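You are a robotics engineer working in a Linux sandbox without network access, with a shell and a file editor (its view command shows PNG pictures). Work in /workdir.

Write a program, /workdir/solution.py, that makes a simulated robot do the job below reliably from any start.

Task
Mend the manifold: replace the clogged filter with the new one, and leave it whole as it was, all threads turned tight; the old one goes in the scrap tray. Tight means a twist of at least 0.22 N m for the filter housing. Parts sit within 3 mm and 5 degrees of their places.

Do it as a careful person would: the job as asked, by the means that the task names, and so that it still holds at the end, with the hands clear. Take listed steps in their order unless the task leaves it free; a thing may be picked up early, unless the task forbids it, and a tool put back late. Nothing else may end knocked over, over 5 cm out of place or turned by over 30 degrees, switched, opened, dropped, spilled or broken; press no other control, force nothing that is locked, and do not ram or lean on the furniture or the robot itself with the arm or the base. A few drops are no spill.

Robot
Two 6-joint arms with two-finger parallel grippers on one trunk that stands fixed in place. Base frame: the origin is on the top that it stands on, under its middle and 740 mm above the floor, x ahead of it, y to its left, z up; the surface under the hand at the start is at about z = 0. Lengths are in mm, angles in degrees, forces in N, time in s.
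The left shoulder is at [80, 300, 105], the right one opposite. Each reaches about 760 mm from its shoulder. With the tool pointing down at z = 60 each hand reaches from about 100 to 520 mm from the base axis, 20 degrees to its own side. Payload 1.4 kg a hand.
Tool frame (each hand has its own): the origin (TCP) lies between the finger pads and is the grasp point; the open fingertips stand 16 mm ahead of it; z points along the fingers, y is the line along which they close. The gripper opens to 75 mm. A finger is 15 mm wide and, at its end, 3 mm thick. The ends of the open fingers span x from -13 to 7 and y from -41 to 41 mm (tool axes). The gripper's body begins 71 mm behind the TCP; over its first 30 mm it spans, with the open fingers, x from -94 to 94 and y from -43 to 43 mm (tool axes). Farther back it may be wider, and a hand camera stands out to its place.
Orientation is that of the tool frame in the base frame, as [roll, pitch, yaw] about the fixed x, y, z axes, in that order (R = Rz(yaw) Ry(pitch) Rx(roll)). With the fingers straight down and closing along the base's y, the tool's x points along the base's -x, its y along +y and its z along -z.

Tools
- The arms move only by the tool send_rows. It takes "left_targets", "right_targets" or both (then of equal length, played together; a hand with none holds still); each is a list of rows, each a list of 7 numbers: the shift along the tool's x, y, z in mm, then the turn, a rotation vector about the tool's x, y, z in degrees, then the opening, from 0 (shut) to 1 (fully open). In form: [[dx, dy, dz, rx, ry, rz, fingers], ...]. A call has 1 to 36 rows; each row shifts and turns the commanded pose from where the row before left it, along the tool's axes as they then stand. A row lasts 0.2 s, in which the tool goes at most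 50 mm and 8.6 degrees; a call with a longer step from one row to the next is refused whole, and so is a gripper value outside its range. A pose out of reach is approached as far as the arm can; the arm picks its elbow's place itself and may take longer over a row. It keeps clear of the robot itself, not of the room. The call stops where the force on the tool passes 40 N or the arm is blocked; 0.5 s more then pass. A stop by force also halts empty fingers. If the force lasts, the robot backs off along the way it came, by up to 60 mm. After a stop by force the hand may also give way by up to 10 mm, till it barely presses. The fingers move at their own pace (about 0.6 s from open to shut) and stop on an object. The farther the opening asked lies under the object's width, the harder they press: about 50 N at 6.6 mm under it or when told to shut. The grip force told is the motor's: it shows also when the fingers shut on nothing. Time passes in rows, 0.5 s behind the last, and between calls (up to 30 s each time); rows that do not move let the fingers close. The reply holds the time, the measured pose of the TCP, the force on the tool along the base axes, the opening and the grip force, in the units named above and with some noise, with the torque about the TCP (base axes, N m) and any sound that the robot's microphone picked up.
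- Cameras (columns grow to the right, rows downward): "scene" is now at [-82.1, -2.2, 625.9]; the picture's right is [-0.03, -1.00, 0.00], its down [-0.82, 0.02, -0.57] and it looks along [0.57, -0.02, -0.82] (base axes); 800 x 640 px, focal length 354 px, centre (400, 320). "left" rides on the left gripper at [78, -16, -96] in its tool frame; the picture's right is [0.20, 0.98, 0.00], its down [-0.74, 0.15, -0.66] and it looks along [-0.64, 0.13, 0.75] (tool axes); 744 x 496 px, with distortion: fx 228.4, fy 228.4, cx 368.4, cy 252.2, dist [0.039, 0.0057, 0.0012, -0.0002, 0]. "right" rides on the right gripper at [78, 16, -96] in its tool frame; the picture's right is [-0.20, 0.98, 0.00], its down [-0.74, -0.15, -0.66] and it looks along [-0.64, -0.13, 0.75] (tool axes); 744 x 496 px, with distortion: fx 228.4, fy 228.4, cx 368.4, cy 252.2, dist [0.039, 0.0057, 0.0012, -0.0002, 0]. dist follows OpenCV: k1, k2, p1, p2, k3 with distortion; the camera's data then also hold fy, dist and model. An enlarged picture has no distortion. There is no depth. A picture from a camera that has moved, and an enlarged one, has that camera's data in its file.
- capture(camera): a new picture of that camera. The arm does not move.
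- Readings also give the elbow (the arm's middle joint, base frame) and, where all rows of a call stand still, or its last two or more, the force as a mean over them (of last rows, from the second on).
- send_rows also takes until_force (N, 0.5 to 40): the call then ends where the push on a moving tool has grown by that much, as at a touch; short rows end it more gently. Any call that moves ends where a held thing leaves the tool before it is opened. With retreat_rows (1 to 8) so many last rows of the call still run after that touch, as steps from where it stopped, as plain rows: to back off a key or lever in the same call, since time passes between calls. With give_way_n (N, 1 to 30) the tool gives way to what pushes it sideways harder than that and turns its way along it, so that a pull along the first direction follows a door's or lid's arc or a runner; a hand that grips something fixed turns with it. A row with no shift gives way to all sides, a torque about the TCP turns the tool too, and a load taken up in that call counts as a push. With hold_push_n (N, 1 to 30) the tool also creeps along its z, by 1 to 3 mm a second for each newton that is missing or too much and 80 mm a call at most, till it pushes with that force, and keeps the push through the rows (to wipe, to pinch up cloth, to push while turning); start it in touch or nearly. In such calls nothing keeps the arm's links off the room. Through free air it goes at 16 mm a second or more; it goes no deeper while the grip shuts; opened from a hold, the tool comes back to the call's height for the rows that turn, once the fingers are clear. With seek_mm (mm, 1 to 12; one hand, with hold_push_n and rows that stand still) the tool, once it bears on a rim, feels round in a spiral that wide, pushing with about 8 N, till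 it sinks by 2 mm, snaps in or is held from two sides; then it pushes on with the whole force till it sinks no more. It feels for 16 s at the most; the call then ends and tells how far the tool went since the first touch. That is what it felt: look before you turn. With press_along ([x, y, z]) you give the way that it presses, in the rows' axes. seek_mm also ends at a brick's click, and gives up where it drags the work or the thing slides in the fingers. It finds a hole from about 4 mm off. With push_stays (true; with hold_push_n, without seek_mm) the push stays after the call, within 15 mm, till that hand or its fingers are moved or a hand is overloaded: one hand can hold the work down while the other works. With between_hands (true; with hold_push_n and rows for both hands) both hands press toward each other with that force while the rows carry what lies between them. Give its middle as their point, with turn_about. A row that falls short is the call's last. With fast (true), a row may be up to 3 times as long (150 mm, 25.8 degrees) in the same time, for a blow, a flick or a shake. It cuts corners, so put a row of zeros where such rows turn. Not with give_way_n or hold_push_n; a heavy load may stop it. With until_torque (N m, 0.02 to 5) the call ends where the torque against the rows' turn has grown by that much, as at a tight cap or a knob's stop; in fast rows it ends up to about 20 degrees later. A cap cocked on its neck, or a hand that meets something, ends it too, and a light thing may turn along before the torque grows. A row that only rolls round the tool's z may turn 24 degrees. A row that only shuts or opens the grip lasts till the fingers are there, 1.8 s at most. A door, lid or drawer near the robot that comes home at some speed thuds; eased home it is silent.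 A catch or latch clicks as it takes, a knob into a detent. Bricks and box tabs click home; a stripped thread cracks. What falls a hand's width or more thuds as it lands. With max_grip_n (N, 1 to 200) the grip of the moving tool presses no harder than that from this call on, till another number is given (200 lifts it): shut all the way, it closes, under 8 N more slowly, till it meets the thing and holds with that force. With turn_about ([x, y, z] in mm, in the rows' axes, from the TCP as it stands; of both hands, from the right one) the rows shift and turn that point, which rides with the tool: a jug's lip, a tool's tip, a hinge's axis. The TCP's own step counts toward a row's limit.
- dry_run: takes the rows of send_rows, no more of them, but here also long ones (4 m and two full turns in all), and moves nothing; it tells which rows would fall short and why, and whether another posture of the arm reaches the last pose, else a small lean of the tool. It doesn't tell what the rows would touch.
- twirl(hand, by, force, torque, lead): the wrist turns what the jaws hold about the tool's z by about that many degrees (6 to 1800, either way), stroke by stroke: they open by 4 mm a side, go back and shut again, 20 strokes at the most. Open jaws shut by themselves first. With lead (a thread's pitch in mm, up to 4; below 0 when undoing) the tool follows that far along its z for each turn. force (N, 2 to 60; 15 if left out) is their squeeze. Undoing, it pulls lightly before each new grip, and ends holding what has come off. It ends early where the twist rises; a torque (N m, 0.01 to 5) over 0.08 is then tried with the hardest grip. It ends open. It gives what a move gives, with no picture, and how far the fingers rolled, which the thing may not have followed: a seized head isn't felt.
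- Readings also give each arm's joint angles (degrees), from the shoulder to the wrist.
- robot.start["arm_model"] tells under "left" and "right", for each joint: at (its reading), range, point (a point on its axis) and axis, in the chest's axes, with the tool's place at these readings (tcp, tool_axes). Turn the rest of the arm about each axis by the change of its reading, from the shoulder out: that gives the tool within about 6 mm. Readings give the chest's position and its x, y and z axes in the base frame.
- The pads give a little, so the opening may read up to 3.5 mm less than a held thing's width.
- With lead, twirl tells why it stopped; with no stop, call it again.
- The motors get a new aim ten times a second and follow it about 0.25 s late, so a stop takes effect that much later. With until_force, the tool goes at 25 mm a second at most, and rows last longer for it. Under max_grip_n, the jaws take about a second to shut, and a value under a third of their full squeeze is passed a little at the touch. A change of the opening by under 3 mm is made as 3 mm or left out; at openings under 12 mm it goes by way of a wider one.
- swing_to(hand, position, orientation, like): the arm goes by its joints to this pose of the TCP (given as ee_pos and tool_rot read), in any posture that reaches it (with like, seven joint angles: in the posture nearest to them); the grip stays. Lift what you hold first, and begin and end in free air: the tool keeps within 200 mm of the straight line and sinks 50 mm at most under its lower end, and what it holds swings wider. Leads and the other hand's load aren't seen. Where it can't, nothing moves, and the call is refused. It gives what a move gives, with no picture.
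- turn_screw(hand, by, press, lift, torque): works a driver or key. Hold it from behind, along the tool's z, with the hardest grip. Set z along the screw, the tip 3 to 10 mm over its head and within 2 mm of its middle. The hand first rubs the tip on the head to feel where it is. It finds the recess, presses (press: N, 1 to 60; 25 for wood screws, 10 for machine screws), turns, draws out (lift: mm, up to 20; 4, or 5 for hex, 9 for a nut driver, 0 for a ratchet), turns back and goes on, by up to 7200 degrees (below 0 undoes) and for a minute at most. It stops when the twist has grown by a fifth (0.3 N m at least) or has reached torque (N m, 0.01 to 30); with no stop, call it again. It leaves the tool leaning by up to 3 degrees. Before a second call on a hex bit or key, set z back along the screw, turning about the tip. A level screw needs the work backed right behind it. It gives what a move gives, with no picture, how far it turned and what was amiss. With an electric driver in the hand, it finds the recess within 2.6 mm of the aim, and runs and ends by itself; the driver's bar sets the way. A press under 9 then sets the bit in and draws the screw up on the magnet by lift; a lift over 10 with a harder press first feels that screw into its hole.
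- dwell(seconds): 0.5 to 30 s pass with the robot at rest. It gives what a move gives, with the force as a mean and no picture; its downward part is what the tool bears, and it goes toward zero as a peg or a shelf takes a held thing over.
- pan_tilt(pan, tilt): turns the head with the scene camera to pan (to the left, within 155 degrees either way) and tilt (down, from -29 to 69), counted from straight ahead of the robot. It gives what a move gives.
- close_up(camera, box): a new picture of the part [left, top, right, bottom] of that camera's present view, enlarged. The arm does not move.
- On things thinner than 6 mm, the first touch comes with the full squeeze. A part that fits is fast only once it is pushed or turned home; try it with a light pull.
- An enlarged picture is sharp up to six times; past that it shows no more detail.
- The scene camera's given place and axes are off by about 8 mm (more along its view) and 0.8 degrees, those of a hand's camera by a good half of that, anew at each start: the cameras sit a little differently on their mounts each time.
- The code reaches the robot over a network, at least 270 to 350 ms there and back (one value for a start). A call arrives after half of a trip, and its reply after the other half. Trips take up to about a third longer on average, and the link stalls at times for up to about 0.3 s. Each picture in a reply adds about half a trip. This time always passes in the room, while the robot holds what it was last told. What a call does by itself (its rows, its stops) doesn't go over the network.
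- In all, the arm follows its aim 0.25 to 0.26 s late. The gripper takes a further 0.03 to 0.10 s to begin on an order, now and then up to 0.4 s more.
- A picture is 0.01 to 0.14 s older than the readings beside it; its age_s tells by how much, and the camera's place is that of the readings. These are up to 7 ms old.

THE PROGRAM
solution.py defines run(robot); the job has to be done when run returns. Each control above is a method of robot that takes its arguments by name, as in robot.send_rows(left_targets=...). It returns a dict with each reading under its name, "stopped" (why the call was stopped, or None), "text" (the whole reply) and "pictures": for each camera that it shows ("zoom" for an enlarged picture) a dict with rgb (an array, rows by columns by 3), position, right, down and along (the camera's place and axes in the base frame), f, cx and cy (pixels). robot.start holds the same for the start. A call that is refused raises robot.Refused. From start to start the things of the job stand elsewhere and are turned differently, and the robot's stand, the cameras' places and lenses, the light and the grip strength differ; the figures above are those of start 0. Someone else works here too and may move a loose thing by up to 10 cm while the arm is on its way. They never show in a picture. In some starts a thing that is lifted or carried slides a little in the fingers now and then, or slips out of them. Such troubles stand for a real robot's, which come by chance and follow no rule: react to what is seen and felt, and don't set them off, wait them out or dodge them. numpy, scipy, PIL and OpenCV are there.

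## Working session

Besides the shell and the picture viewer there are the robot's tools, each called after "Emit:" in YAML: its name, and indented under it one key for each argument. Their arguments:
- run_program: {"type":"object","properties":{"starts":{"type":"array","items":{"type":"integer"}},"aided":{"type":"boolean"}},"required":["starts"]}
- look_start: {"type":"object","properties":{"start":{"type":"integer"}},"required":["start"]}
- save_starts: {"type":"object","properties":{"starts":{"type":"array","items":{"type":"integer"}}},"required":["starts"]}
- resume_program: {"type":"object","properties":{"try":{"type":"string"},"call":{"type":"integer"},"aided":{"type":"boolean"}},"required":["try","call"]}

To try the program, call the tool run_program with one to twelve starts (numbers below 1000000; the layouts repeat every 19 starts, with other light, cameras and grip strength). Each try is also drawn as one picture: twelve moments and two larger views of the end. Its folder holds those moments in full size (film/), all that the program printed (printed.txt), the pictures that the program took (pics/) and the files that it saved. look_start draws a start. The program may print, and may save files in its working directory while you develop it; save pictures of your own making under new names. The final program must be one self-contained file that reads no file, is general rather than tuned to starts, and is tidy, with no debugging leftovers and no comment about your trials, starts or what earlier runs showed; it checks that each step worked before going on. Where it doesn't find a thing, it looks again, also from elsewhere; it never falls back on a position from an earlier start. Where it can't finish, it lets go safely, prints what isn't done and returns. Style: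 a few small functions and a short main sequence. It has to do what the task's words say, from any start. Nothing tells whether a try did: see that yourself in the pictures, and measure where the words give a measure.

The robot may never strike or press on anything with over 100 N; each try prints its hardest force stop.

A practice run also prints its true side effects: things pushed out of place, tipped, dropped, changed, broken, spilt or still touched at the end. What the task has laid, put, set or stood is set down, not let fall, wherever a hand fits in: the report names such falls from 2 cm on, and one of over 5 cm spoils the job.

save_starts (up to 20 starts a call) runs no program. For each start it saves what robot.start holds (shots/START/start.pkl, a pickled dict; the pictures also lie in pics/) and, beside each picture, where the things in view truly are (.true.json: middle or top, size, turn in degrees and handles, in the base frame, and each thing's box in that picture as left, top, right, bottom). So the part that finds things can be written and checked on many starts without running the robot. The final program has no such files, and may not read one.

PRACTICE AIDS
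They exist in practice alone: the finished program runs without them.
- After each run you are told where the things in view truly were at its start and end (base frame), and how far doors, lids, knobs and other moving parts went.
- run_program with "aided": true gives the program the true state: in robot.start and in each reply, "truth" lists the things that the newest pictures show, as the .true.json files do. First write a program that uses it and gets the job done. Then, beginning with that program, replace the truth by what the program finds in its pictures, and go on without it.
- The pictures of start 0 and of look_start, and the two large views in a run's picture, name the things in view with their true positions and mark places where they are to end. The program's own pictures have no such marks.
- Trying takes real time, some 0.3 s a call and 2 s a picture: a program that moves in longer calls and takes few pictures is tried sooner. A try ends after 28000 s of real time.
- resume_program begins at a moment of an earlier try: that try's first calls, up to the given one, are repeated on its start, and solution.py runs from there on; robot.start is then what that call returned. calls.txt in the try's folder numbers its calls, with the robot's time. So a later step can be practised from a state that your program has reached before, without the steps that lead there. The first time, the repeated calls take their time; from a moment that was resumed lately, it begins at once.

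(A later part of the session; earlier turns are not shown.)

```bash
cd /workdir && cat head.py geom.py shapes.py models.py vision.py things.py
```

```text
"""Changes the manifold's filter: housing off, stopper and old filter out, new filter and stopper in, housing on."""
from contextlib import suppress
from operator import itemgetter

import cv2
import numpy as np
from scipy.ndimage import distance_transform_edt, maximum_filter
from scipy.optimize import least_squares
from scipy.spatial import ConvexHull
from scipy.spatial.transform import Rotation

# ---------------------------------------------------------------- poses (4 x 4, mm and degrees)

UP = np.array([0., 0., 1.])


def pose(at=(0, 0, 0), turn=(0, 0, 0)):
    T = np.eye(4)
    T[:3, :3], T[:3, 3] = Rotation.from_rotvec(np.array(turn, float), degrees=True).as_matrix(), at
    return T


def apply(T, points):
    return np.asarray(points, float) @ T[:3, :3].T + T[:3, 3]


def rotvec(T):
    return Rotation.from_matrix(T[:3, :3]).as_rotvec(degrees=True)


def nudged(T, shift=(0, 0, 0), turn=(0, 0, 0), about=None):
    """T turned about a point (its own origin by default) and shifted, along the base axes."""
    about = T[:3, 3] if about is None else about
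    return pose(about + shift, turn) @ pose(-about) @ T


def swing(a, b):
    """The shortest turn that takes the unit vector a to b."""
    axis = np.cross(a, b)
    return axis * np.degrees(np.arctan2(norm(axis), a @ b)) / max(norm(axis), 1e-9)


def heading(v):
    return np.degrees(np.arctan2(v[1], v[0]))


inv, norm, first = np.linalg.inv, np.linalg.norm, itemgetter(0)



def camera_pose(picture):
    T = pose(picture["position"])
    T[:3, :3] = Rotation.from_matrix(np.transpose([picture[key] for key in ("right", "down", "along")])).as_matrix()
    return T


def squared(grip):
    """A round part's pose in the tool's frame, spun about its axis so that its y is nearest the tool's."""
    return grip @ pose(turn=(heading(grip[1, :3]) - 90) * UP)

# ---------------------------------------------------------------- shapes
# A model is a list of convex solids (points, tint). The tint weighs red, green and blue so that the solid
# stands out from its surroundings; METAL takes any edge, and None marks a solid that only hides others.

BLUE, YELLOW, RED, OLIVE = (-1, 0, 1), (1, 0, -1), (1, -1, 0), (-.25, 1.25, -1)
DARK, METAL = (-.4, -.4, -.4), (0, 0, 0)


def turned(tint, *profile):
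    """A solid of revolution about z through the given (radius, height) pairs."""
    a = np.linspace(0, 2 * np.pi, 36, endpoint=False)
    return np.concatenate([np.c_[r * np.cos(a), r * np.sin(a), 0 * a + z] for r, z in profile]), tint


def boxed(tint, *levels):
    """A solid through rectangles (x from, x to, y from, y to, height)."""
    return np.array([(x, y, z) for x0, x1, y0, y1, z in levels for x in (x0, x1) for y in (y0, y1)], float), tint


def placed(model, T):
    return [(apply(T, points), tint) for points, tint in model]


def cover(model):
    return [(points, None) for points, _ in model]


def corners(model):
    return np.concatenate([points for points, _ in model])


def middle(model):
    points = corners([solid for solid in model if solid[1] is not None])
    return (points.min(0) + points.max(0)) / 2


def faces(points):
    """The planes that bound a solid: outward normals and offsets."""
    planes = ConvexHull(points).equations
    return planes[:, :3], planes[:, 3]


def fingers(width):
    """The two fingertips, and the rest of the fingers as covers, in the tool's frame."""
    return [solid for y, k in ((-width / 2, -1), (width / 2, 1)) for solid in (
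        boxed(DARK, (-7, 4, y, y + 2.9 * k, 16), (-24.5, 4.3, y, y + 6.3 * k, -4)),
        boxed(None, (-25, 5, y - 0.5 * k, y + 7 * k, -2), (-25, 20, y, y + 30 * k, -60)))]


BRASS, BOLT = [turned(YELLOW, (9.5, 45), (9.5, 53.4)), turned(YELLOW, (6.2, 53.4), (6.2, 69.1))], [turned(YELLOW, (4.4, 12), (4.4, 17))]
BODY = [boxed(BLUE, (-79.8, 79.8, -59.3, 59.3, 1), (-79.8, 79.8, -59.3, 59.3, 11.7)),
        boxed(METAL, (-44.5, 44.5, -30.8, 30.8, 11.7), (-44.5, 44.5, -30.8, 30.8, 50.2)),
        *(solid for k in (-90, 90) for solid in placed(BRASS, pose((0, 0, 31), (0, k, 0)))),
        *(solid for x in (-62.6, 62.6) for y in (-42.4, 42.4) for solid in placed(BOLT, pose((x, y, 0))))]
POST = [turned(METAL, (18.7, 50.5), (18.7, 65.5)), turned(METAL, (8.6, 65.5), (8.6, 112), (3.9, 121))]
SHELL = [turned(DARK, (24.7, 0), (24.7, 12), (22.6, 60)), turned(DARK, (25, 60), (25, 98), (21.9, 104))]
PLUG = [turned(RED, (7.2, 0), (9, 3), (9, 9)), turned(RED, (13.5, 9), (13.5, 20.4), (13, 21))]
BASIN = [boxed(RED, *((-x, x, -y, y, z) for x, y in ((75, 50), (72, 57), (65, 60)) for z in (1, 30)))]
# ---------------------------------------------------------------- seeing

SURE, CELL = 0.45, 4.
TABLE = np.moveaxis(np.mgrid[-40:620:CELL, -640:640:CELL, 0:1][..., 0], 0, -1)


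class View:
    """A picture with its camera, which may be moved from its given place."""

    def __init__(self, picture, moved=np.eye(4)):
        self.rgb = picture["rgb"].astype(np.float32)
        self.eye = apply(moved, picture["position"])
        self.axes = np.array([picture["right"], picture["down"], picture["along"]]) @ moved[:3, :3].T
        self.f, self.centre = picture["f"], np.array([picture["cx"], picture["cy"]]) - 0.5
        self.bulge = picture.get("dist", (0, 0))[:2]
        self.size = np.array(self.rgb.shape[1::-1])
        self.smooth = {}

    def stretch(self, xy):
        r2 = np.minimum((xy ** 2).sum(-1, keepdims=True), 5)
        return 1 + self.bulge[0] * r2 + self.bulge[1] * r2 ** 2

    def depth(self, point):
        return max((point - self.eye) @ self.axes[2], 50)

    def project(self, points):
        d = (points - self.eye) @ self.axes.T
        xy = d[..., :2] / np.maximum(d[..., 2:], 5)
        return self.centre + self.f * xy * self.stretch(xy)

    def ray(self, uv):
        """The step along the sight line of a pixel that leads 1 mm deeper."""
        xy = flat = (uv - self.centre) / self.f
        for _ in range(6):
            xy = flat / self.stretch(xy)
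        return np.append(xy, 1) @ self.axes

    def box(self, points, margin):
        """The part of the picture, at least a sixth as wide, that holds points with a margin (mm) around them."""
        uv = self.project(points).clip(0, self.size)
        span = np.ptp(uv, axis=0) + 2 * margin * self.f / self.depth(points.mean(0))
        size = self.size * np.clip((span / self.size).max(), 1 / 6, 1)
        corner = ((uv.min(0) + uv.max(0) - size) / 2).clip(0, self.size - size)
        return [int(c) for c in (*corner, *(corner + size))]

    def hues(self, height=0.):
        """The table seen from above, at a height: red and blue against green, and brightness, less the bare table's."""
        uv = self.project(TABLE + height * UP).astype(np.float32)
        red, green, blue = np.moveaxis(np.log(10 + cv2.remap(self.rgb, uv, None, cv2.INTER_LINEAR)), -1, 0)
        hues = np.stack([red - green, blue - green, green], -1)
        shown = ((uv > 1) & (uv < self.size - 2)).all(-1)
        inner = shown & (np.abs(TABLE[..., :2] - (250, 0)) < (200, 400)).all(-1)
        return np.where(shown[..., None], hues - np.median(hues[inner], 0), 5)

    def contrast(self, uv, normals, tints, blur):
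        """By how much the inner side of an outline at uv has more of its tint than the outer side."""
        if blur not in self.smooth:
            self.smooth[blur] = cv2.GaussianBlur(self.rgb, (0, 0), 0.7 * blur)
        inner, outer = (cv2.remap(self.smooth[blur], (uv + s * blur * normals).astype(np.float32), None,
                                  cv2.INTER_LINEAR, borderMode=cv2.BORDER_REPLICATE) for s in (-1, 1))
        hue = (np.log((inner + 10) / (outer + 10)) * tints).sum(-1)
        return 0.6 * norm(inner - outer, axis=-1) * np.where(tints.any(-1), np.tanh(hue / 0.15), 0.5)


def crossed(eye, spots, points):
    """Where the sight lines to spots enter a solid, as a share of the way there (infinite if they miss it)."""
    normals, offsets = faces(points)
    rate = (spots - eye) @ normals.T + 1e-9
    crossing = -(normals @ eye + offsets + 0.3) / rate
    entry = np.where(rate < 0, crossing, 0).max(1)
    return np.where(entry < np.where(rate > 0, crossing, np.inf).min(1), entry, np.inf)


def outline(view, solids, spacing):
    """Points, outward normals in the picture and tints along the visible outlines of solids."""
    found, owners = [], []
    for i, (points, tint) in enumerate(solids):
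        if tint is not None:
            uv = view.project(points)
            ring = cv2.convexHull(uv.astype(np.float32), returnPoints=False)[:, 0]
            ring = np.append(ring, ring[0])
            sides = np.diff(uv[ring], axis=0)
            lengths = norm(sides, axis=1) + 1e-9
            run = np.append(0, np.cumsum(lengths))
            at = np.arange(spacing / 2, min(run[-1], 6000), spacing)
            normals = (sides[:, ::-1] * [1, -1] / lengths[:, None])[np.searchsorted(run, at) - 1]
            spots = np.stack([np.interp(at, run, c) for c in points[ring].T], 1)
            found.append(np.c_[spots, normals, np.tile(tint, (len(at), 1))])
            owners += [i] * len(at)
    spots, normals, tints = np.split(np.concatenate(found), [3, 5], axis=1)
    pixels = view.project(spots)
    seen = ((pixels > 4) & (pixels < view.size - 5)).all(1)
    for i, (points, tint) in enumerate(solids):
        rest = seen & (np.array(owners) != i)
        blends = (tints[rest] == tint).all(1) & (tint != METAL)
        seen[rest] = crossed(view.eye, spots[rest], points) >= np.where(blends, np.inf, 1)
    return spots[seen], normals[seen], tints[seen]


def edges(view, spots, normals, tints, reach):
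    """For each outline point, the nearest clear edge along its normal: pixel, offset and weight."""
    offsets, uv = np.linspace(-reach, reach, 25), view.project(spots)
    strength = view.contrast(uv[:, None] + offsets[:, None] * normals[:, None], normals[:, None], tints[:, None],
                             max(1, round(reach / 6)))
    before, peak, after = strength[:, :-2], strength[:, 1:-1], strength[:, 2:]
    weight = np.tanh(peak / 15) * (peak > np.maximum(before, after).clip(0))
    offset = offsets[1:-1] + (after - before) / np.maximum(2 * peak - before - after, 1e-3) * reach / 24
    best = np.arange(len(uv)), (weight * np.abs(peak) ** 0.3 * np.exp(-2 * (offsets[1:-1] / reach) ** 2)).argmax(1)
    offset = offset[best].clip(-reach, reach)
    return uv + offset[:, None] * normals, offset, weight[best]


def slide(view, model, T, doubt, covers):
    """How well a model's outline can lie on edges when it is shifted across the view by up to doubt, and that pose."""
    about = apply(T, middle(model))
    depth, uv = view.depth(about), view.project(about)
    scale = view.f / depth
    spots, normals, tints = outline(view, placed(model, T) + covers, max(2, 3.5 * scale))
    line = np.linspace(-doubt, doubt, 31) * scale
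    shifts = np.stack(np.meshgrid(line, line), -1).reshape(-1, 2)
    if len(spots) < 6:
        return 0, T
    strength = view.contrast(view.project(spots) + shifts[:, None], normals, tints, max(1, round(doubt * scale / 15)))
    scores = np.tanh(strength / 25).sum(1) / (len(spots) + 5) * (1 - 0.15 * (norm(shifts, axis=1) / line[-1]) ** 2)
    return scores.max(), nudged(T, depth * (view.ray(uv + shifts[scores.argmax()]) - view.ray(uv)))


def refine(view, model, guess, doubt, lean, covers):
    """The share of a model's outline that lies on edges once it is drawn onto them, and that pose."""
    T, centre = guess, middle(model)
    scale = view.f / view.depth(apply(T, centre))
    for reach in np.maximum(min(doubt, 8) * np.array([1, .7, .4, .25, .12, 0, 0]) * scale, 2.5):
        spots, normals, tints = outline(view, placed(model, T) + covers, np.clip(1.5 * scale, 2, 6))
        if len(spots) < 12:
            return 0, guess
        about = apply(T, centre)
        targets, offset, weight = edges(view, spots, normals, tints, reach)

        def misfit(x):
            move = nudged(np.eye(4), x[:3], x[3:], about)
            gap = ((view.project(apply(move, spots)) - targets) * normals).sum(1) / (0.25 * reach)
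            return np.r_[weight * gap / np.sqrt(1 + np.abs(gap)) / (1 + gap ** 2) ** 0.2,
                         (apply(move, about) - apply(guess, centre)) / 8, 2 * rotvec(move @ T @ inv(guess)) / lean]

        x = least_squares(misfit, np.zeros(6), max_nfev=12, ftol=1e-3).x
        T = nudged(T, x[:3], x[3:], about)
    return float(np.mean(weight * np.exp(-(offset / max(1.8, 0.45 * scale)) ** 4))), T


def fit(view, model, guesses, doubt, lean=5., covers=()):
    """How well a model shows in a picture (0 to 1) and its pose there.

    doubt (mm) and lean (degrees) tell how far off the guesses may be; covers are solids that may hide it.
    """
    covers, tries = list(covers), []
    for T in guesses:
        sight = apply(T, middle(model)) - view.eye
        for deeper in (0,) if doubt < 0.07 * norm(sight) else (0, -0.5 * doubt, 0.5 * doubt):
            tries.append(slide(view, model, nudged(T, deeper * sight / norm(sight)), doubt, covers))
    tries = sorted(tries, key=first, reverse=True)[:3]
    best = max((refine(view, model, T, doubt, lean, covers) for _, T in tries), key=first)
    return max(best, fit(view, model, best[1:], doubt / 2, lean, covers), key=first) if doubt > 20 else best

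# ---------------------------------------------------------------- the things

PITCH, THREAD = 1.5, 6.


class Mishap(Exception):
    """A step did not go as meant; it may be tried again after a new look."""


class Stuck(Exception):
    """The job cannot be finished."""


class Thing:
    """Something on the table: its model, its hue (as in View.hues), the size of that colour, and its last seen pose."""

    def __init__(self, name, model, hue, size):
        self.name, self.model, self.hue, self.size, self.pose = name, model, np.array(hue), size, None

    def rests(self):
        return [pose(turn=yaw * UP) for yaw in range(0, 180, 15)]

    def rest_at(self, spot, attitude):
        """The pose with the given attitude, its middle over spot and its lowest point at spot's height."""
        points = corners(placed(self.model, attitude))
        return pose(spot - [*apply(attitude, middle(self.model))[:2], points[:, 2].min()]) @ attitude

    def settle(self, T, eye):
        """Takes the pose T, as seen from eye; what is nearly flat on the table is taken to be so."""
        axis, centre = T[:3, 2], apply(T, middle(self.model))
        level = UP * np.sign(axis[2]) if abs(axis[2]) > 0.7 else axis * (1, 1, 0) / norm(axis[:2])
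        if axis @ level > 0.98:
            T = nudged(T, turn=swing(axis, level), about=centre)
        foot = corners(placed(self.model, T))[:, 2].min()
        self.pose = nudged(T, (centre - eye) / (eye - centre)[2] * (foot - np.clip(foot, 0, 8))) if foot < 25 else T


class Part(Thing):
    """A round part, its foot at its origin, that belongs on the manifold.

    seat: the height of its foot there; stops: heights at which it is lined up on its way down;
    hold, bite: the height on its axis that is gripped, and how far ahead of the TCP; squeeze: the grip in N.
    """

    def __init__(self, name, model, hue, size, seat, stops, hold, bite, squeeze):
        super().__init__(name, model, hue, size)
        self.seat, self.stops, self.hold, self.bite, self.squeeze = seat, stops, hold, bite, squeeze
        self.width, self.length = np.ptp(corners(model), axis=0)[1:]
        self.askew = False

    def rests(self):
        lying = [pose(turn=yaw * UP) @ pose(turn=(0, 90, 0)) for yaw in range(0, 360, 20)]
        return [pose(), pose(turn=(0, 180, 0))] + lying


class Filter(Part):
    """A filter looks alike from both ends: the upper or the far end counts as its top at first, and stays so."""

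    def __init__(self, name, ends, mesh, hue, size):
        model = [turned(ends, (13.5, 0), (13.5, 9)), turned(mesh, (13, 9), (13, 61)), turned(ends, (13.5, 61), (13.5, 70)),
                 turned(DARK, (9.4, 0), (9.4, 0.1)), turned(DARK, (9.4, 69.9), (9.4, 70))]
        super().__init__(name, model, hue, size, seat=66, stops=(130,), hold=56, bite=5, squeeze=20)

    def settle(self, T, eye):
        top = UP if abs(T[2, 2]) > 0.7 else (1, 0, 0) if self.pose is None else self.pose[:3, 2] - (0.1, 0, 0)
        super().settle(T if T[:3, 2] @ top > 0 else T @ pose(self.length * UP, (0, 180, 0)), eye)


class Housing(Part):
    """The housing; slack is how far it is screwed out (mm), as counted from the strokes."""

    def __init__(self):
        super().__init__("housing", SHELL, (-0.03, 0.07, -1.1), 55, seat=52, stops=(160, 76), hold=72, bite=0, squeeze=200)
        self.slack, self.tight = 0., True

    def screw(self, slack, tight=False):
        self.seat += np.clip(slack, 0, THREAD) - np.clip(self.slack, 0, THREAD)
        self.slack, self.tight = slack, tight


class Manifold(Thing):
    """The manifold with the parts that sit on it."""

    def __init__(self, *stack):
        super().__init__("manifold", None, (-0.24, 0.13, -0.6), 110)
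        self.carry(stack)

    def seat(self, part):
        return self.pose @ pose(part.seat * UP)

    def carry(self, stack):
        self.stack = list(stack)
        self.model = BODY + POST + [solid for part in self.stack for solid in placed(part.model, pose(part.seat * UP))]

    def lose(self, part):
        self.carry([other for other in self.stack if other is not part])
```

```bash
cd /workdir && cat arm.py hand.py bench.py
```

```text
# ---------------------------------------------------------------- arms and hands


def tool(azimuth, tilt):
    """The tool pointing down, its fingertips swung out toward azimuth by tilt; the camera is on the other side."""
    return pose(turn=azimuth * UP) @ pose(turn=(0, 180 - tilt, 0))


class Arm:
    """The joints of one arm; their turns count from the angles at the start."""

    def __init__(self, start, side):
        model, moving = start["arm_model"][side], [0, 1, 3, 4, 5, 6]
        self.zero, self.limits, self.axes, self.points = (
            np.array(model[key], float)[moving] for key in ("at", "range", "axis", "point"))
        self.points += start["chest position"]
        self.tool = pose(np.add(model["tcp"], start["chest position"]))
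        self.tool[:3, :3] = np.transpose(model["tool_axes"])
        self.base = self.points[0] * [1, 1, 0]

    def forward(self, turns):
        """The tool's pose, and how it changes with each joint."""
        T, lines = np.eye(4), []
        for axis, point, turn in zip(self.axes, self.points, turns):
            lines.append((T[:3, :3] @ axis, apply(T, point)))
            T = T @ nudged(np.eye(4), turn=turn * axis, about=point)
        T = T @ self.tool
        return T, np.array([np.r_[np.radians(np.cross(axis, T[:3, 3] - point)), 3 * axis] for axis, point in lines])

    def joints(self, T):
        """The turns that put the tool at T (far beyond the limits if there are none)."""
        turns = np.array([heading(T[:3, 3] - self.base), 0, 0, 0, 0, 0])
        for _ in range(25):
            now, rates = self.forward(turns)
            gap = np.r_[T[:3, 3] - now[:3, 3], 3 * rotvec(T @ inv(now))]
            if norm(gap) < 1:
                return turns
            step = np.linalg.solve(rates @ rates.T + 0.05 * np.eye(6), rates @ gap)
            turns = (turns + step * min(1, 35 / np.abs(step).max())).clip(*(self.limits.T - self.zero))
        return np.full(6, 360.)

    def margin(self, T):
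        """How many degrees the joints stay inside their limits with the tool at T (below 0: out of reach)."""
        return np.min((self.limits.T - self.zero - self.joints(T)) * [[-1], [1]])

    def highest(self, T, rise):
        """T raised by rise, or by as much of it as the arm reaches."""
        while rise > 0 and self.margin(nudged(T, rise * UP)) < 2:
            rise -= 4
        return nudged(T, max(rise, 0) * UP)

    def sweep(self, A, B):
        """Poses, a row apart, through which the joints take the tool evenly from A to B."""
        ends = self.joints(A), self.joints(B)
        if np.abs(ends).max() >= 360:
            raise Mishap("a pose is out of reach")
        rough = [self.forward(turns)[0] for turns in np.linspace(*ends, 11)]
        count = 2 + int(10 * max(rows_between(*pair, 36) for pair in zip(rough, rough[1:])))
        return [self.forward(turns)[0] for turns in np.linspace(*ends, count)[1:-1]] + [B]


def rows_between(A, B, pace):
    """The rows that it takes from A to B, at pace mm and at 7.5 degrees a row."""
    return max(norm(B[:3, 3] - A[:3, 3]) / pace, norm(rotvec(inv(A) @ B)) / 7.5)


class Hand(Arm):
    """An arm with its gripper and camera. Its poses are in the frame of its own readings.

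    aim: the commanded pose; grip: the held part's pose in the tool's frame;
    offset: where it sees the manifold, against where the head does.
    """

    def __init__(self, robot, side):
        super().__init__(robot.start, side)
        self.robot, self.side, self.opening, self.held, self.grip = robot, side, 1., None, None
        self.read(robot.start)
        self.aim, self.first_pose, self.camera = self.pose, self.pose, robot.start["pictures"][side]
        self.lens_shift, self.lens_quality, self.offset = np.zeros(3), 0, np.zeros(3)
        self.home = self.post(25, 160, 10)

    def post(self, outward, height, tilt):
        """A pose near the arm's base, turned away from the robot's middle by outward."""
        azimuth = outward * np.sign(self.base[1])
        return pose(self.base + apply(pose(turn=azimuth * UP), (200, 0, height))) @ tool(azimuth, tilt)

    def read(self, reply):
        at, angles, force, moment, self.width = (
            reply[f"{self.side}_{key}"] for key in ("ee_pos", "tool_rot", "force", "moment", "gripper_width"))
        self.pose = pose(at, Rotation.from_euler("xyz", angles, degrees=True).as_rotvec(degrees=True))
        self.push, self.twist = force[2], moment[2]

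    def follow(self, poses, **options):
        """Takes the commanded pose through poses, one a row; tells whether it got to the end."""
        rows, aim = [], self.aim
        for T in poses[:36]:
            step = inv(aim) @ T
            shift, turn = step[:3, 3].round(1), rotvec(step).round(2)
            rows.append([*shift.tolist(), *turn.tolist(), self.opening])
            aim = aim @ pose(shift, turn)
        reply, self.aim = self.robot.send_rows(**{f"{self.side}_targets": rows}, **options), aim
        return self.finish(reply) and (len(poses) <= 36 or self.follow(poses[36:], **options))

    def finish(self, reply):
        self.read(reply)
        short = reply["stopped"] or "out of reach" in reply["text"]
        if short:
            self.aim = self.pose
        if self.held and self.width < self.held.width - 8:
            part, self.held = self.held, None
            raise Mishap(f"the {part.name} slipped out of the fingers")
        return not short

    def move(self, T, pace=20., **options):
        """Takes the commanded pose straight to T, by at most pace mm a row."""
        shift, turn = T[:3, 3] - self.aim[:3, 3], rotvec(T @ inv(self.aim))
        shares = np.linspace(0, 1, 2 + int(rows_between(self.aim, T, pace)))[1:]
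        return self.follow([nudged(self.aim, share * shift, share * turn) for share in shares], **options)

    def rise(self, by):
        return self.move(nudged(self.aim, by * UP))

    def lag(self):
        return norm((self.aim - self.pose)[:3, 3])

    def reach(self, T, within=1.2, pace=20.):
        """Brings the measured pose to T, making up for sag and friction."""
        for _ in range(6):
            shift, turn = T[:3, 3] - self.pose[:3, 3], rotvec(T @ inv(self.pose))
            if max(norm(shift), norm(turn)) < within:
                return
            went = self.move(nudged(self.aim, shift, turn), pace)
            if (self.lag() > 18) if went else norm((T - self.pose)[:3, 3]) > 8:
                self.move(self.pose)
                raise Mishap(f"the {self.side} hand was held up")

    def lower(self, depth):
        """Goes down in steps, by depth at most; tells whether something bears the hand."""
        heights = [np.inf, self.pose[2, 3]]
        while heights[1] - heights[-1] < depth:
            stopped = not self.rise(-4)
            if stopped or heights[-2] - self.pose[2, 3] < 3 and self.push > 4:
                self.rise(0 if stopped else 5)
                return True
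            heights.append(self.pose[2, 3])
        return False

    def open(self, width=75.):
        self.held, self.opening = None, min(width / 75, 1.)
        self.move(self.aim)

    def shut_on(self, part):
        self.opening = 0.
        self.move(self.aim, max_grip_n=part.squeeze)
        if not -6 < self.width - part.width < 3:
            raise Mishap(f"the fingers missed the {part.name}")
        self.held = part

    def view(self, points, margin):
        """An enlarged picture of points from this hand's camera; the hand's pose is renewed with it."""
        now = self.pose @ pose(-self.lens_shift) @ inv(self.first_pose)
        box = View(self.camera, now).box(points, margin)
        picture = self.robot.close_up(camera=self.side, box=box)["pictures"]["zoom"]
        self.pose = camera_pose(picture) @ inv(camera_pose(self.camera)) @ self.first_pose
        return View(picture, pose(-self.pose[:3, :3] @ self.lens_shift))

    def calibrate(self):
        """Finds how far the camera sits off its given place, from where it sees the fingertips."""
        model = fingers(self.width)
        view = self.view(apply(self.pose, corners(model[::2])), 15)
        quality, T = fit(view, model, [self.pose], 18, lean=0.1)
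        if quality > self.lens_quality:
            self.lens_quality, self.lens_shift = quality, self.lens_shift + (inv(self.pose) @ T)[:3, 3]

    def see(self, thing, guess, doubt, view=None, covers=()):
        """The pose of a thing that is expected within doubt of guess, or failing that a little farther off."""
        view = view or self.view(apply(guess, corners(thing.model)), doubt + 10)
        covers = [*covers, *placed(cover(fingers(self.width + 2 * bool(self.held))), self.pose)]
        if self.held not in (None, thing):
            covers += placed(cover(self.held.model), self.pose @ self.grip)
        for wider in (0, 10):
            quality, T = fit(view, thing.model, [guess], doubt + wider, 5 + wider, covers)
            if quality > SURE:
                return T
        raise Mishap(f"the {thing.name} is not where it was")

    def see_held(self, view=None, covers=()):
        """Renews the pose of the held part in the fingers."""
        T = self.see(self.held, self.pose @ self.grip, 5, view, covers)
        self.grip = squared(inv(self.pose) @ T)

# ---------------------------------------------------------------- the bench: finding things and making room


def blobs(view, thing):
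    """Places on the table that have a thing's colour and size, the likeliest first."""
    height = min(thing.size / 2, 12)
    spread = max(0.45 * norm(thing.hue[:2]), 0.08)
    like = np.exp(-(((view.hues(height) - thing.hue) / (spread, spread, 0.7)) ** 2).sum(-1))
    near, around = (cv2.GaussianBlur(like, (0, 0), k * thing.size / CELL) for k in (0.3, 0.9))
    score = near - around
    peaks = (score == maximum_filter(score, int(1.5 * max(thing.size, 30) / CELL))) & (score > 0.03)
    return TABLE[peaks][np.argsort(-score[peaks])[:6]]


class Bench:
    """The robot and the things of the job; unsure is a part that may or may not be on the manifold."""

    def __init__(self, robot):
        self.robot, self.hands = robot, [Hand(robot, "left"), Hand(robot, "right")]
        self.housing = Housing()
        self.stopper = Part("stopper", PLUG, (0.75, -0.65, -0.3), 26, seat=127, stops=(150, 142), hold=22, bite=9, squeeze=20)
        self.old = Filter("old filter", OLIVE, OLIVE, (0.09, -0.24, -0.25), 34)
        self.new = Filter("new filter", BLUE, None, (-0.22, 0.42, -0.1), 20)
        self.manifold = Manifold(self.old, self.stopper, self.housing)
        self.tray = Thing("scrap tray", BASIN, (0.94, -0.07, -0.6), 130)
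        self.scene, self.unsure, self.scrapped = None, None, False

    def loose(self):
        """The things that are neither on the manifold nor in a hand."""
        away = self.manifold.stack + [hand.held for hand in self.hands]
        return [thing for thing in (self.tray, self.old, self.new, self.stopper, self.housing) if thing not in away]

    def solids(self, *but):
        """All that is known to be on the table, but for some things."""
        things = [thing for thing in (self.manifold, *self.loose()) if thing not in but and thing.pose is not None]
        return [solid for thing in things for solid in placed(thing.model, thing.pose)]

    def go_over(self, hand, T):
        """Takes a hand to T: up, across over all things, and down. The other hand makes way first."""
        if rows_between(hand.aim, T, 7.5) < 0.2:
            return
        for other in self.hands:
            if other is not hand and T is not hand.home:
                self.go_over(other, other.home)
        level = self.safe_level(hand, T)
        start, end = (hand.highest(P, level - P[2, 3]) for P in (hand.aim, T))
        for last in (start, end, T):
            if rows_between(hand.aim, last, 7.5) > 0.2 and not (
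                    hand.follow(hand.sweep(hand.aim, end)) if last is end else hand.move(last, 25)):
                raise Mishap(f"the {hand.side} hand was held up")

    def safe_level(self, hand, T):
        """The height at which a hand, with what it holds, passes over the things between it and T."""
        lowest = apply(hand.grip, corners(hand.held.model)) if hand.held else 20 * UP
        below = max(np.max(-lowest @ P[2, :3]) for P in (hand.aim, T))
        points = corners(self.solids() or BODY)
        bearings = [heading(P[:3, 3] - hand.base) for P in (hand.aim, T)]
        angles = heading((points - hand.base).T)
        near = (angles > min(bearings) - 25) & (angles < max(bearings) + 25)
        return points[near, 2].max(initial=30) + below + 35

    def get_ready(self):
        for hand in self.hands:
            hand.calibrate()
            self.go_over(hand, hand.home)
            hand.calibrate()

    def clear_hands(self):
        """Takes both hands out of the way; only a part that is off the manifold stays in the fingers."""
        for hand in self.hands:
            if hand.opening == 0 and hand.held in (None, *self.manifold.stack):
                hand.open(hand.width + 26)
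        for hand in sorted(self.hands, key=lambda hand: abs(hand.pose[1, 3])):
            self.go_over(hand, hand.home)

    def look(self, camera):
        return View(self.robot.capture(camera=camera)["pictures"][camera])

    def views(self):
        """Pictures of the table, each with its camera's name: from the head first, then from elsewhere."""
        yield "scene", self.scene
        for hand in self.hands:
            for outward in (-50, -10, 55):
                self.go_over(hand, hand.post(outward, 205, 20))
                for camera in ("scene", hand.side):
                    yield camera, self.look(camera)

    def candidates(self, thing):
        """Guesses at a thing's pose, each set with an enlarged picture of the place."""
        for camera, view in self.views():
            last = [] if thing.pose is None else [[thing.pose]]
            for guesses in last + [[thing.rest_at(spot, rest) for rest in thing.rests()] for spot in blobs(view, thing)]:
                points = np.concatenate([apply(T, corners(thing.model)) for T in guesses])
                yield View(self.robot.close_up(camera=camera, box=view.box(points, 35))["pictures"]["zoom"]), guesses
            yield None, None

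    def find(self, thing):
        """Looks for a thing where it last was, then all over the table. Gives the picture that shows it best."""
        best = 0, None, None
        for zoom, guesses in self.candidates(thing):
            if zoom:
                best = max(best, (*fit(zoom, thing.model, guesses, 42, lean=10), zoom), key=first)
            if best[0] > SURE + 0.15 * bool(zoom):
                thing.settle(best[1], best[2].eye)
                return best[2]
        raise Stuck(f"the {thing.name} is not to be seen")

    def survey(self):
        """Clears the hands and finds all things anew."""
        self.clear_hands()
        self.scene, manifold, part = self.look("scene"), self.manifold, self.unsure
        manifold.lose(part)
        zoom = self.find(manifold)
        if part in self.loose() and fit(zoom, part.model, [manifold.seat(part)], 12, 10)[0] > SURE:
            manifold.carry(manifold.stack + [part])
        self.unsure = None
        for thing in self.loose():
            if not (self.scrapped and thing in (self.tray, self.old)):
                self.find(thing)
        if self.old in self.loose():
            inside = apply(inv(self.tray.pose) @ self.old.pose, middle(self.old.model))
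            self.scrapped |= (np.abs(inside) < (65, 50, 45)).all()

    def free_spot(self, part, hand):
        """A bare place on the table, easy to reach for a hand and clear of the other things."""
        hues = cv2.medianBlur(self.scene.hues().astype(np.float32), 5)
        bare = (norm(hues[..., :2], axis=-1) < 0.09) & (np.abs(hues[..., 2] + 0.25) < 0.75)
        for points, _ in self.solids(part):
            cells = (points[:, 1::-1] - TABLE[0, 0, 1::-1]) / CELL
            bare &= cv2.fillConvexPoly(np.ones(bare.shape, np.uint8), cv2.convexHull(cells.astype(np.int32)), 0) > 0
        x, away = TABLE[..., 0], TABLE - self.manifold.pose[:3, 3]
        score = np.minimum(CELL * distance_transform_edt(bare), 45 + part.width / 2)
        score -= 0.03 * norm(away, axis=-1) + np.maximum(np.abs(x - 240) - 100, 0)
        score -= 0.5 * np.maximum(np.abs(norm(TABLE - hand.base, axis=-1) - 290) - 80, 0)
        score -= 0.2 * np.maximum(80 - away[..., 1] * np.sign(hand.base[1]), 0)
        return TABLE.reshape(-1, 3)[score.argmax()]
```

```bash
cd /workdir && cat job.py main.py dev.py
```

```text
# ---------------------------------------------------------------- planning grips

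STROKE = 90


def ease(hand, poses, width, solids):
    """Above 0 if the tool can take these poses, clear of the table and of solids; the larger the better."""
    y = width / 2
    hull = [(x, k * side, z) for k in (-1, 1) for xs, side, z in (
        ((-7, 4), y + 3, 16), ((-18, 12), y + 8, -10), ((-30, 0, 30), y + 15, -35), ((-42, 0, 42), y + 25, -58),
        ((-42, 60, 94), 35, -80), ((-42, 94), 35, -115), ((-45, 45), 45, -160), ((-45, 45), 45, -210)) for x in xs]
    points, T = np.concatenate([apply(T, hull) for T in poses]), poses[0]
    room = min([30] + [(points @ normals.T + offsets).max(1).min() for normals, offsets in solids])
    if room < 3 or points[:, 2].min() < 1 or hand.margin(T) < 2:
        return 0
    joints = min(30, *(hand.margin(T) for T in poses))
    plain = tool(heading(T[:3, 3] - hand.base), 30)
    odd = 0.02 * norm(rotvec(T @ inv(plain))) + 0.1 * max(points[:, 0].max() - max(T[0, 3] + 60, 340), 0)
    return (joints > 2) * max(min(room, 2 * joints) + 0.05 * (room + joints) - odd, 0.1)


def grips(bench, hand, part):
    """Tool poses that can take a part where it rests, each with its ease."""
    mounted, axis = part in bench.manifold.stack, part.pose[:3, 2]
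    ways = [(azimuth, 30) for azimuth in range(0, 360, 10)] if abs(axis[2]) > 0.7 else [
        (heading(axis) + end, tilt) for end in (0, 180) for tilt in (30, 15, 0)]
    at = apply(part.pose, (part.hold if axis[2] > -0.7 else min(part.hold, 32)) * UP)
    floor = corners(placed(part.model, part.pose))[:, 2].min()
    solids = [faces(points) for points, _ in (
        bench.solids(bench.manifold) + placed(BODY, bench.manifold.pose) if mounted else bench.solids(part))]
    for way in ways:
        G = pose(at) @ tool(*way) @ pose((2, 0, -part.bite))
        G = nudged(G, max(0, floor + 3.5 - apply(G, [(-7, 0, 16), (4, 0, 16)])[:, 2].min()) * UP)
        poses = [G, nudged(G, (part.stops[0] - part.seat + 15 if mounted else 60) * UP)]
        if mounted and part is bench.housing:
            poses += [nudged(G, 30 * UP, k * STROKE / 2 * UP) for k in (-1, 1)]
        yield ease(hand, poses, part.width + 26, solids), hand, G


def stances(hand, part, grip, spot, leans, rise, solids):
    """Poses at spot, leaning by one of leans, that a hand can give a part with this grip, each with its ease.

    For a part that lies on the table it counts most that its top points to the arm, so that it can be stood up.
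    """
    solids = [faces(points) for points, _ in solids]
    inward = (hand.base - spot) / norm(hand.base - spot)
    for lean in leans:
        for azimuth in range(0, 360, 8):
            T = part.rest_at(spot, pose(turn=azimuth * UP) @ pose(turn=(0, lean, 0)))
            G = T @ inv(grip)
            score = ease(hand, [G, nudged(G, rise * UP)], part.width + 16, solids)
            yield score + (score > 6 and lean == 90) * 100 * (1 + T[:3, 2] @ inward), T


def plan(bench, part, goal):
    """A hand, its pose on the part and the part's end pose, for a goal that gives each hand's stances; or None."""
    holding = [(1, hand, None) for hand in bench.hands if hand.held is part]
    if part in bench.manifold.stack:
        part.pose = bench.manifold.seat(part)
    ways = holding or sorted((way for hand in bench.hands for way in grips(bench, hand, part)), key=first, reverse=True)
    tried = []
    for score, hand, G in ways:
        grip = hand.grip if G is None else squared(inv(G) @ part.pose)
        if score > 0 and not any(hand is other and norm(grip - like) < 1 for other, like in tried):
            tried.append((hand, grip))
            score, T = max(stances(hand, part, grip, *goal(hand)), key=first)
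            if score > 0:
                return hand, G, T


# ---------------------------------------------------------------- taking and leaving parts


def close_in(bench, hand, part, G):
    """Brings the open fingers round a part by sight, to the pose G that was planned for it. Gives the pose reached."""
    mounted = part in bench.manifold.stack
    thing = bench.manifold if mounted else part
    relative, T = inv(thing.pose) @ G, nudged(thing.pose, hand.offset * mounted)
    over = corners(placed(part.model, part.pose))[:, 2].max() + 48 - G[2, 3]
    bench.go_over(hand, hand.highest(T @ relative, over))
    hand.open(part.width + 30)
    for rise, doubt in ((over - 26, 35), (0, 12), (0, 6)):
        T = hand.see(thing, T, doubt)
        hand.reach(nudged(T @ relative, rise * UP), within=1.2 + doubt // 10)
    if mounted:
        hand.offset = apply(T, 130 * UP) - apply(thing.pose, 130 * UP)
    hand.grip = squared(inv(hand.pose) @ T @ inv(thing.pose) @ part.pose)
    return T @ relative


def filter_came_along(hand):
    """Whether the stem of the held stopper is still hidden."""
    stem, head = placed(PLUG, hand.pose @ hand.grip)
    return fit(hand.view(stem[0], 15), [stem], [np.eye(4)], 2, covers=cover([head]))[0] < SURE / 2


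def take(bench, hand, part, G):
    """Grips a part and lifts it straight up, till it is clear of the manifold if it sat on it."""
    G, mounted = close_in(bench, hand, part, G), part in bench.manifold.stack
    height = part.stops[0] - part.seat if mounted else 35
    if mounted and part is bench.housing:
        unscrew(hand, part, G)
    else:
        hand.shut_on(part)
    bench.manifold.lose(part)
    part.askew = False
    for share in (0.5, 1) if height > 40 else (1,):
        hand.reach(nudged(G, share * height * UP), within=5, pace=12)
    hand.see_held()
    if mounted and part is bench.stopper and filter_came_along(hand):
        hand.lower(2 * height)
        hand.open(part.width + 30)
        raise Mishap("the filter came up with the stopper")


def set_down(bench, hand, T, into=None):
    """Sets the held part down by touch at the pose T, on the table or into a thing, and lets go."""
    part = hand.held
    bench.go_over(hand, nudged(T @ inv(hand.grip), (80 if into else 50) * UP))
    if into:
        T = hand.see(into, into.pose, 35) @ inv(into.pose) @ T
    with suppress(Mishap):
        hand.see_held()
    hand.reach(nudged(T @ inv(hand.grip), 26 * UP), within=4)
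    if not hand.lower(60):
        raise Mishap(f"nothing bore the {part.name} where it was to be set down")
    part.pose = hand.pose @ hand.grip
    hand.open(part.width + 24)
    hand.rise(45)


def sight(bench, hand, M, doubt):
    """The manifold's pose and the held part's pose on it, from one picture."""
    points = np.r_[apply(M, corners(POST + BODY[1:2])), apply(hand.pose @ hand.grip, corners(hand.held.model))]
    view = hand.view(points, doubt + 5)
    hand.see_held(view, placed(cover(bench.manifold.model), M) if doubt < 10 else ())
    M = hand.see(bench.manifold, M, doubt, view)
    return M, inv(M) @ hand.pose @ hand.grip


def line_up(bench, hand, M, P):
    """Brings the held part by sight to the pose P on the manifold's axis. Gives the manifold's pose as seen."""
    for _ in range(5):
        hand.reach(M @ P @ inv(hand.grip), within=1)
        M, now = sight(bench, hand, M, 5)
        if norm(now[:2, 3]) < 1.2 and abs(now[2, 3] - P[2, 3]) < 3 and norm(now[:2, 2]) < 0.03:
            break
    return M


def seated(part, P, slack=3.):
    return norm(P[:2, 3]) < slack and abs(P[2, 3] - part.seat) < slack + 1 and P[2, 2] > np.cos(np.radians(2 * slack))


def insert(bench, hand, M, spin):
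    """Lowers the held part onto its seat. Gives the manifold's pose as seen."""
    part = hand.held
    for _ in range(4):
        for height, below in zip(part.stops, (*part.stops[1:], part.seat - 15)):
            M = line_up(bench, hand, M, pose(height * UP) @ spin)
            if hand.lower(height - below - 3):
                break
        M, now = sight(bench, hand, M, 5)
        if seated(part, now, 4):
            return M
        hand.rise(part.stops[0] - now[2, 3])
    raise Mishap(f"the {part.name} does not go onto its seat")


def check_seat(bench, hand, part, M):
    """Looks whether a part that was let go sits as it should, and counts it to the manifold."""
    manifold, P = bench.manifold, M @ pose(part.seat * UP)
    manifold.lose(part)
    part.askew = True
    view = hand.view(np.r_[apply(M, corners(BODY[1:2])), apply(P, corners(part.model))], 15)
    P = hand.see(part, P, 6, view, placed(cover(manifold.model), M))
    M = hand.see(manifold, M, 6, view, placed(cover(part.model), P))
    if not seated(part, inv(M) @ P):
        raise Mishap(f"the {part.name} sits askew")
    part.askew = False
    manifold.carry(manifold.stack + [part])


# ---------------------------------------------------------------- the thread


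def regrip(hand, housing, G, way):
    """Grips the housing for a stroke, to undo it (way 1) or do it up (-1). G is the grip, less the housing's height."""
    start = nudged(G, housing.seat * UP, -way * STROKE / 2 * UP)
    hand.open()
    hand.move(start)
    hand.reach(start, within=5)
    hand.shut_on(housing)
    if norm((hand.pose - start)[:2, 3]) > 8:
        raise Mishap("the manifold has shifted")
    housing.screw(housing.slack + way * PITCH * STROKE / 360)


def comes_free(hand):
    """Pulls lightly upward, and farther if the hand follows; goes back if it does not."""
    start = hand.pose
    for pull in (22, 36):
        hand.move(nudged(start, pull * UP))
        if hand.aim[2, 3] - hand.pose[2, 3] > 16 or hand.pose[2, 3] < start[2, 3] + 6:
            hand.move(start)
            return False
    return True


def unscrew(hand, housing, G):
    """Undoes the housing stroke by stroke, and tries to lift it once the thread should be nearly out."""
    G = nudged(G, -housing.seat * UP)
    while housing.slack < 2 * THREAD:
        limit = 0.3 if housing.slack > PITCH / 3 else 1.5
        regrip(hand, housing, G, 1)
        turned_freely = hand.move(nudged(hand.aim, turn=STROKE * UP), until_torque=limit)
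        if (housing.slack > 0.9 * THREAD or not turned_freely) and comes_free(hand):
            return housing.screw(THREAD)
    raise Stuck("the housing does not come off")


def screw_on(hand, housing, G):
    """Does the housing up in whole strokes till it is snug, then in small steps till it is tight."""
    G, snug = nudged(G, -housing.seat * UP), False
    while housing.slack > -THREAD / 2:
        regrip(hand, housing, G, -1)
        end = nudged(hand.aim, turn=-STROKE * UP)
        if not snug and hand.move(end, until_torque=0.22) and hand.twist < 0.25:
            continue
        while rotvec(hand.aim @ inv(end))[2] > 2:
            hand.move(nudged(hand.aim, turn=-3 * UP))
            if hand.twist > 0.55:
                hand.move(nudged(hand.aim, turn=3 * UP))
                return housing.screw(0, tight=True)
        snug = hand.twist > 0.2
    raise Stuck("the housing does not get tight")


# ---------------------------------------------------------------- the job


def fetch(bench, part, goal):
    """Takes a part so that it can go to a goal: gives the hand and the part's pose there, or None if no grip fits."""
    found = plan(bench, part, goal)
    if found:
        hand, G, T = found
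        if not hand.held:
            take(bench, hand, part, G)
        return hand, T


def set_aside(bench, part, leans=(0, 90)):
    """Puts a part on a free place of the table: upright if the grip allows it, else lying."""
    for lean in leans:
        found = fetch(bench, part, lambda hand: (bench.free_spot(part, hand), (lean,), 50, bench.solids(part)))
        if found:
            return set_down(bench, *found)
    raise Stuck(f"the {part.name} cannot be taken from where it is")


def scrap(bench, part):
    floor = bench.tray.pose[:3, 3] + 4 * UP
    found = fetch(bench, part, lambda hand: (floor, (60, -60), 80, bench.solids(part, bench.tray)))
    if not found:
        return set_aside(bench, part)
    set_down(bench, *found, into=bench.tray)


def put_on(bench, part):
    manifold, rise = bench.manifold, part.stops[0] - part.seat
    solids = bench.solids(part, manifold) + placed(BODY, manifold.pose)
    found = fetch(bench, part, lambda hand: (manifold.seat(part)[:3, 3], (0,), rise + 15, solids))
    if not found:
        return set_aside(bench, part, leans=(90, 0))
    hand, T = found
    bench.go_over(hand, hand.highest(nudged(T @ inv(hand.grip), hand.offset + rise * UP), 25))
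    M, _ = sight(bench, hand, nudged(manifold.pose, hand.offset), 35)
    M = insert(bench, hand, M, pose(turn=rotvec(inv(manifold.pose) @ T)))
    hand.open(part.width + 30)
    check_seat(bench, hand, part, M)


def tighten(bench, housing):
    housing.pose = bench.manifold.seat(housing)
    score, hand, G = max((way for hand in bench.hands for way in grips(bench, hand, housing)), key=first)
    if not score:
        raise Stuck("the housing is out of reach")
    planned, G = G, close_in(bench, hand, housing, G)
    screw_on(hand, housing, G)
    hand.open()
    check_seat(bench, hand, housing, G @ inv(planned) @ bench.manifold.pose)


def next_step(bench):
    """What is to be done next and with which part, or None."""
    stack, whole = bench.manifold.stack, [bench.new, bench.stopper, bench.housing]
    for hand in bench.hands:
        if hand.held:
            return set_aside, hand.held
    if stack and (bench.old in stack[:-1] or stack[-1].askew):
        return set_aside, stack[-1]
    if not bench.scrapped:
        return scrap, bench.old
    if stack != whole:
        return put_on, whole[len(stack)]
    return None if bench.housing.tight else (tighten, bench.housing)


def mend(bench):
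    for _ in range(25):
        part = bench.unsure
        try:
            bench.survey()
            todo = next_step(bench)
            if not todo:
                return
            step, part = todo
            step(bench, part)
        except (Mishap, bench.robot.Refused) as why:
            print(f"Looking again: {why}.")
            bench.unsure = part
    raise Stuck("too much went wrong")


def give_up(bench, why):
    """Sets down what the hands hold, takes them away, and tells what is left to do."""
    trouble, stack = (Stuck, Mishap, bench.robot.Refused), bench.manifold.stack
    for hand in bench.hands:
        with suppress(*trouble):
            if hand.held and hand.held not in stack:
                set_aside(bench, hand.held)
        with suppress(*trouble):
            if hand.held and hand.lower(300):
                hand.open()
    with suppress(*trouble):
        bench.clear_hands()
    left = ["scrapping the old filter"] * (not bench.scrapped)
    left += [f"putting on the {part.name}" for part in (bench.new, bench.stopper, bench.housing)
             if part not in stack or bench.old in stack]
    print(f"Stopped, as {why}. Not done: {', '.join(left + ['tightening the housing'])}.")


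def run(robot):
    bench = Bench(robot)
    try:
        bench.get_ready()
        mend(bench)
        print("The manifold is mended.")
    except (Stuck, Mishap, robot.Refused) as why:
        give_up(bench, why)


# ================================================================ development wrapper (not in the final file)
import pickle as _pk, traceback as _tb, inspect as _in, time as _tm
np.set_printoptions(precision=1, suppress=True, linewidth=220)
_F = open('log.txt', 'w'); _N = [0, 0.]; _TR = {}; _FITS = []; _RESUME = None; _LAST = ['']
def LOG(*a): print(f'[{_N[0]:3d} {_N[1]:5.1f}]', *a, file=_F, flush=True)
def _who():
    f, out = _in.currentframe(), []
    while f:
        n = f.f_code.co_name
        if f.f_code.co_filename == LOG.__code__.co_filename and not n.startswith(('_', '<')) and n not in ('run', 'mend', 'finish', 'follow', 'move', 'call', 'fit', 'fetch', 'rise'): out.append(n)
        f = f.f_back
    return '/'.join(out[::-1][-3:])
class _Robot:
    def __init__(s, r): s.r, s.start, s.Refused = r, _RESUME['start'] if _RESUME else r.start, r.Refused
    def __getattr__(s, name):
        def call(**kw):
            _N[0] += 1
            r = getattr(s.r, name)(**kw); _N[1] = r.get('time', _N[1])
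            if 'truth' in r and r['pictures']:
                _TR.update({x['name']: x for x in r['truth']})
                t = ' '.join(f"{k.split()[0][:3]}{k.split()[1][:3]}{[int(c) for c in x['centre']]}y{x['yaw']:.0f}t{x.get('tilt', 0)}" for k, x in _TR.items() if 'centre' in x and 'leaf' not in k and 'board' not in k).replace(', ', ',').split()
                if set(t) - set(_LAST): LOG('   T', *[x for x in t if x not in _LAST]); _LAST[:] = t
            return r
        return call
_finish = Hand.finish
def _fin(s, r):
    s.read(r); known = ('left_', 'right_', 'time', 'chest', 'head', 'right joints', 'left joints'); aim = s.aim
    extra = [l for l in r['text'].split('\n') if l and not l.startswith(known)]
    LOG(_who(), s.side[0], s.pose[:3, 3], 'e', (s.pose - aim)[:3, 3], rotvec(s.pose @ inv(aim)), 'F', np.array(r[s.side + '_force']), 'M', str((np.array(r[s.side + '_moment']) * 100).astype(int)), 'w', s.width, r[s.side + '_finger_force'], extra or '')
    return _finish(s, r)
Hand.finish = _fin
_fit = fit; _D = [0]
def fit(view, model, guesses, doubt, lean=5., covers=()):
    _D[0] += 1
    try: q, T = _fit(view, model, guesses, doubt, lean, covers)
    finally: _D[0] -= 1
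    if _D[0] == 0:
        c = middle(model); c = np.array([0, 0, 130.]) if len(model) > 9 else c
        name = {1: 'tray', 2: 'sto/hou', 4: 'fing', 5: 'filter'}.get(len(model), 'mani')
        LOG('   fit', _who(), name, f'q={q:.2f} d={doubt}', apply(T, c), 'moved', apply(T, c) - apply(guesses[0], c), 'axis', T[:3, 2] * 57.3)
        if not _FITS or _FITS[-1][0] != _N[0]: cv2.imwrite(f'v{_N[0]:03d}.jpg', view.rgb.astype(np.uint8)[..., ::-1].copy(), [cv2.IMWRITE_JPEG_QUALITY, 96])
        _FITS.append((_N[0], _who(), {k: v for k, v in vars(view).items() if k not in ('rgb', 'smooth')}, model, guesses, doubt, lean, list(covers), q, T))
    return q, T
_seated = seated
def seated(part, P, *a): ok = _seated(part, P, *a); LOG('   seated', part.name, ok, P[:3, 3] - part.seat * UP, P[:2, 2] * 57.3); return ok
_plan = plan
def plan(bench, part, goal):
    t = _tm.process_time(); r = _plan(bench, part, goal)
    d = lambda h, G: f'{G[:3, 3]} z{G[:3, 2] * 57.3} x{G[:3, 0] * 57.3} m{h.margin(G):.0f}'
    LOG('   plan', part.name, f'{_tm.process_time() - t:.1f}s', r and (r[0].side, r[1] is not None and d(r[0], r[1]), r[1] is not None and d(r[0], r[2] @ inv(squared(inv(r[1]) @ part.pose)))))
    return r
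_THINGS = ('housing', 'stopper', 'old', 'new', 'manifold', 'tray')
_survey = Bench.survey
def _sv(b):
    nm = lambda x: next((k for k in _THINGS if getattr(b, k) is x), None)
    st = {k: v for k, v in b.robot.start.items() if k not in ('truth', 'pictures', 'text')}
    st['pictures'] = {c: {**p, 'rgb': np.zeros(p['rgb'].shape, np.uint8)} for c, p in b.robot.start['pictures'].items() if c != 'scene'}
    import zlib
    S = dict(start=st, n=_N[0], unsure=nm(b.unsure), scrapped=b.scrapped, stack=[nm(p) for p in b.manifold.stack], held=[nm(h.held) for h in b.hands],
             things={k: {a: v for a, v in vars(getattr(b, k)).items() if a in ('pose', 'askew', 'slack', 'tight') or (a == 'seat' and k == 'housing')} for k in _THINGS},
             hands=[{a: getattr(h, a) for a in ('aim', 'pose', 'opening', 'grip', 'lens_shift', 'lens_quality', 'offset', 'width')} for h in b.hands])
    open(f'state{_N[0]:03d}.z', 'wb').write(zlib.compress(_pk.dumps(S))); LOG('== survey', S['stack'], 'unsure', S['unsure'], 'held', S['held'])
    _survey(b)
Bench.survey = _sv
_ready = Bench.get_ready
def _rd(b):
    S = _RESUME
    if not S: return _ready(b)
    g = lambda k: k and getattr(b, k)
    for k, d in S['things'].items(): vars(g(k)).update(d)
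    for h, d, k in zip(b.hands, S['hands'], S['held']): vars(h).update(d); h.held = g(k)
    b.manifold.carry([g(k) for k in S['stack']]); b.unsure, b.scrapped = g(S['unsure']), S['scrapped']; _N[0] = S['n']
Bench.get_ready = _rd
_print = print
def print(*a, **k):
    if 'file' not in k: LOG('!!', *a)
    _print(*a, **k)
_run = run
def run(robot):
    try: _run(_Robot(robot))
    except Exception as e: LOG(_tb.format_exc()); print('EXC', repr(e), 'at call', _N)
    finally: _pk.dump(_FITS, open('fits.pkl', 'wb'))
```

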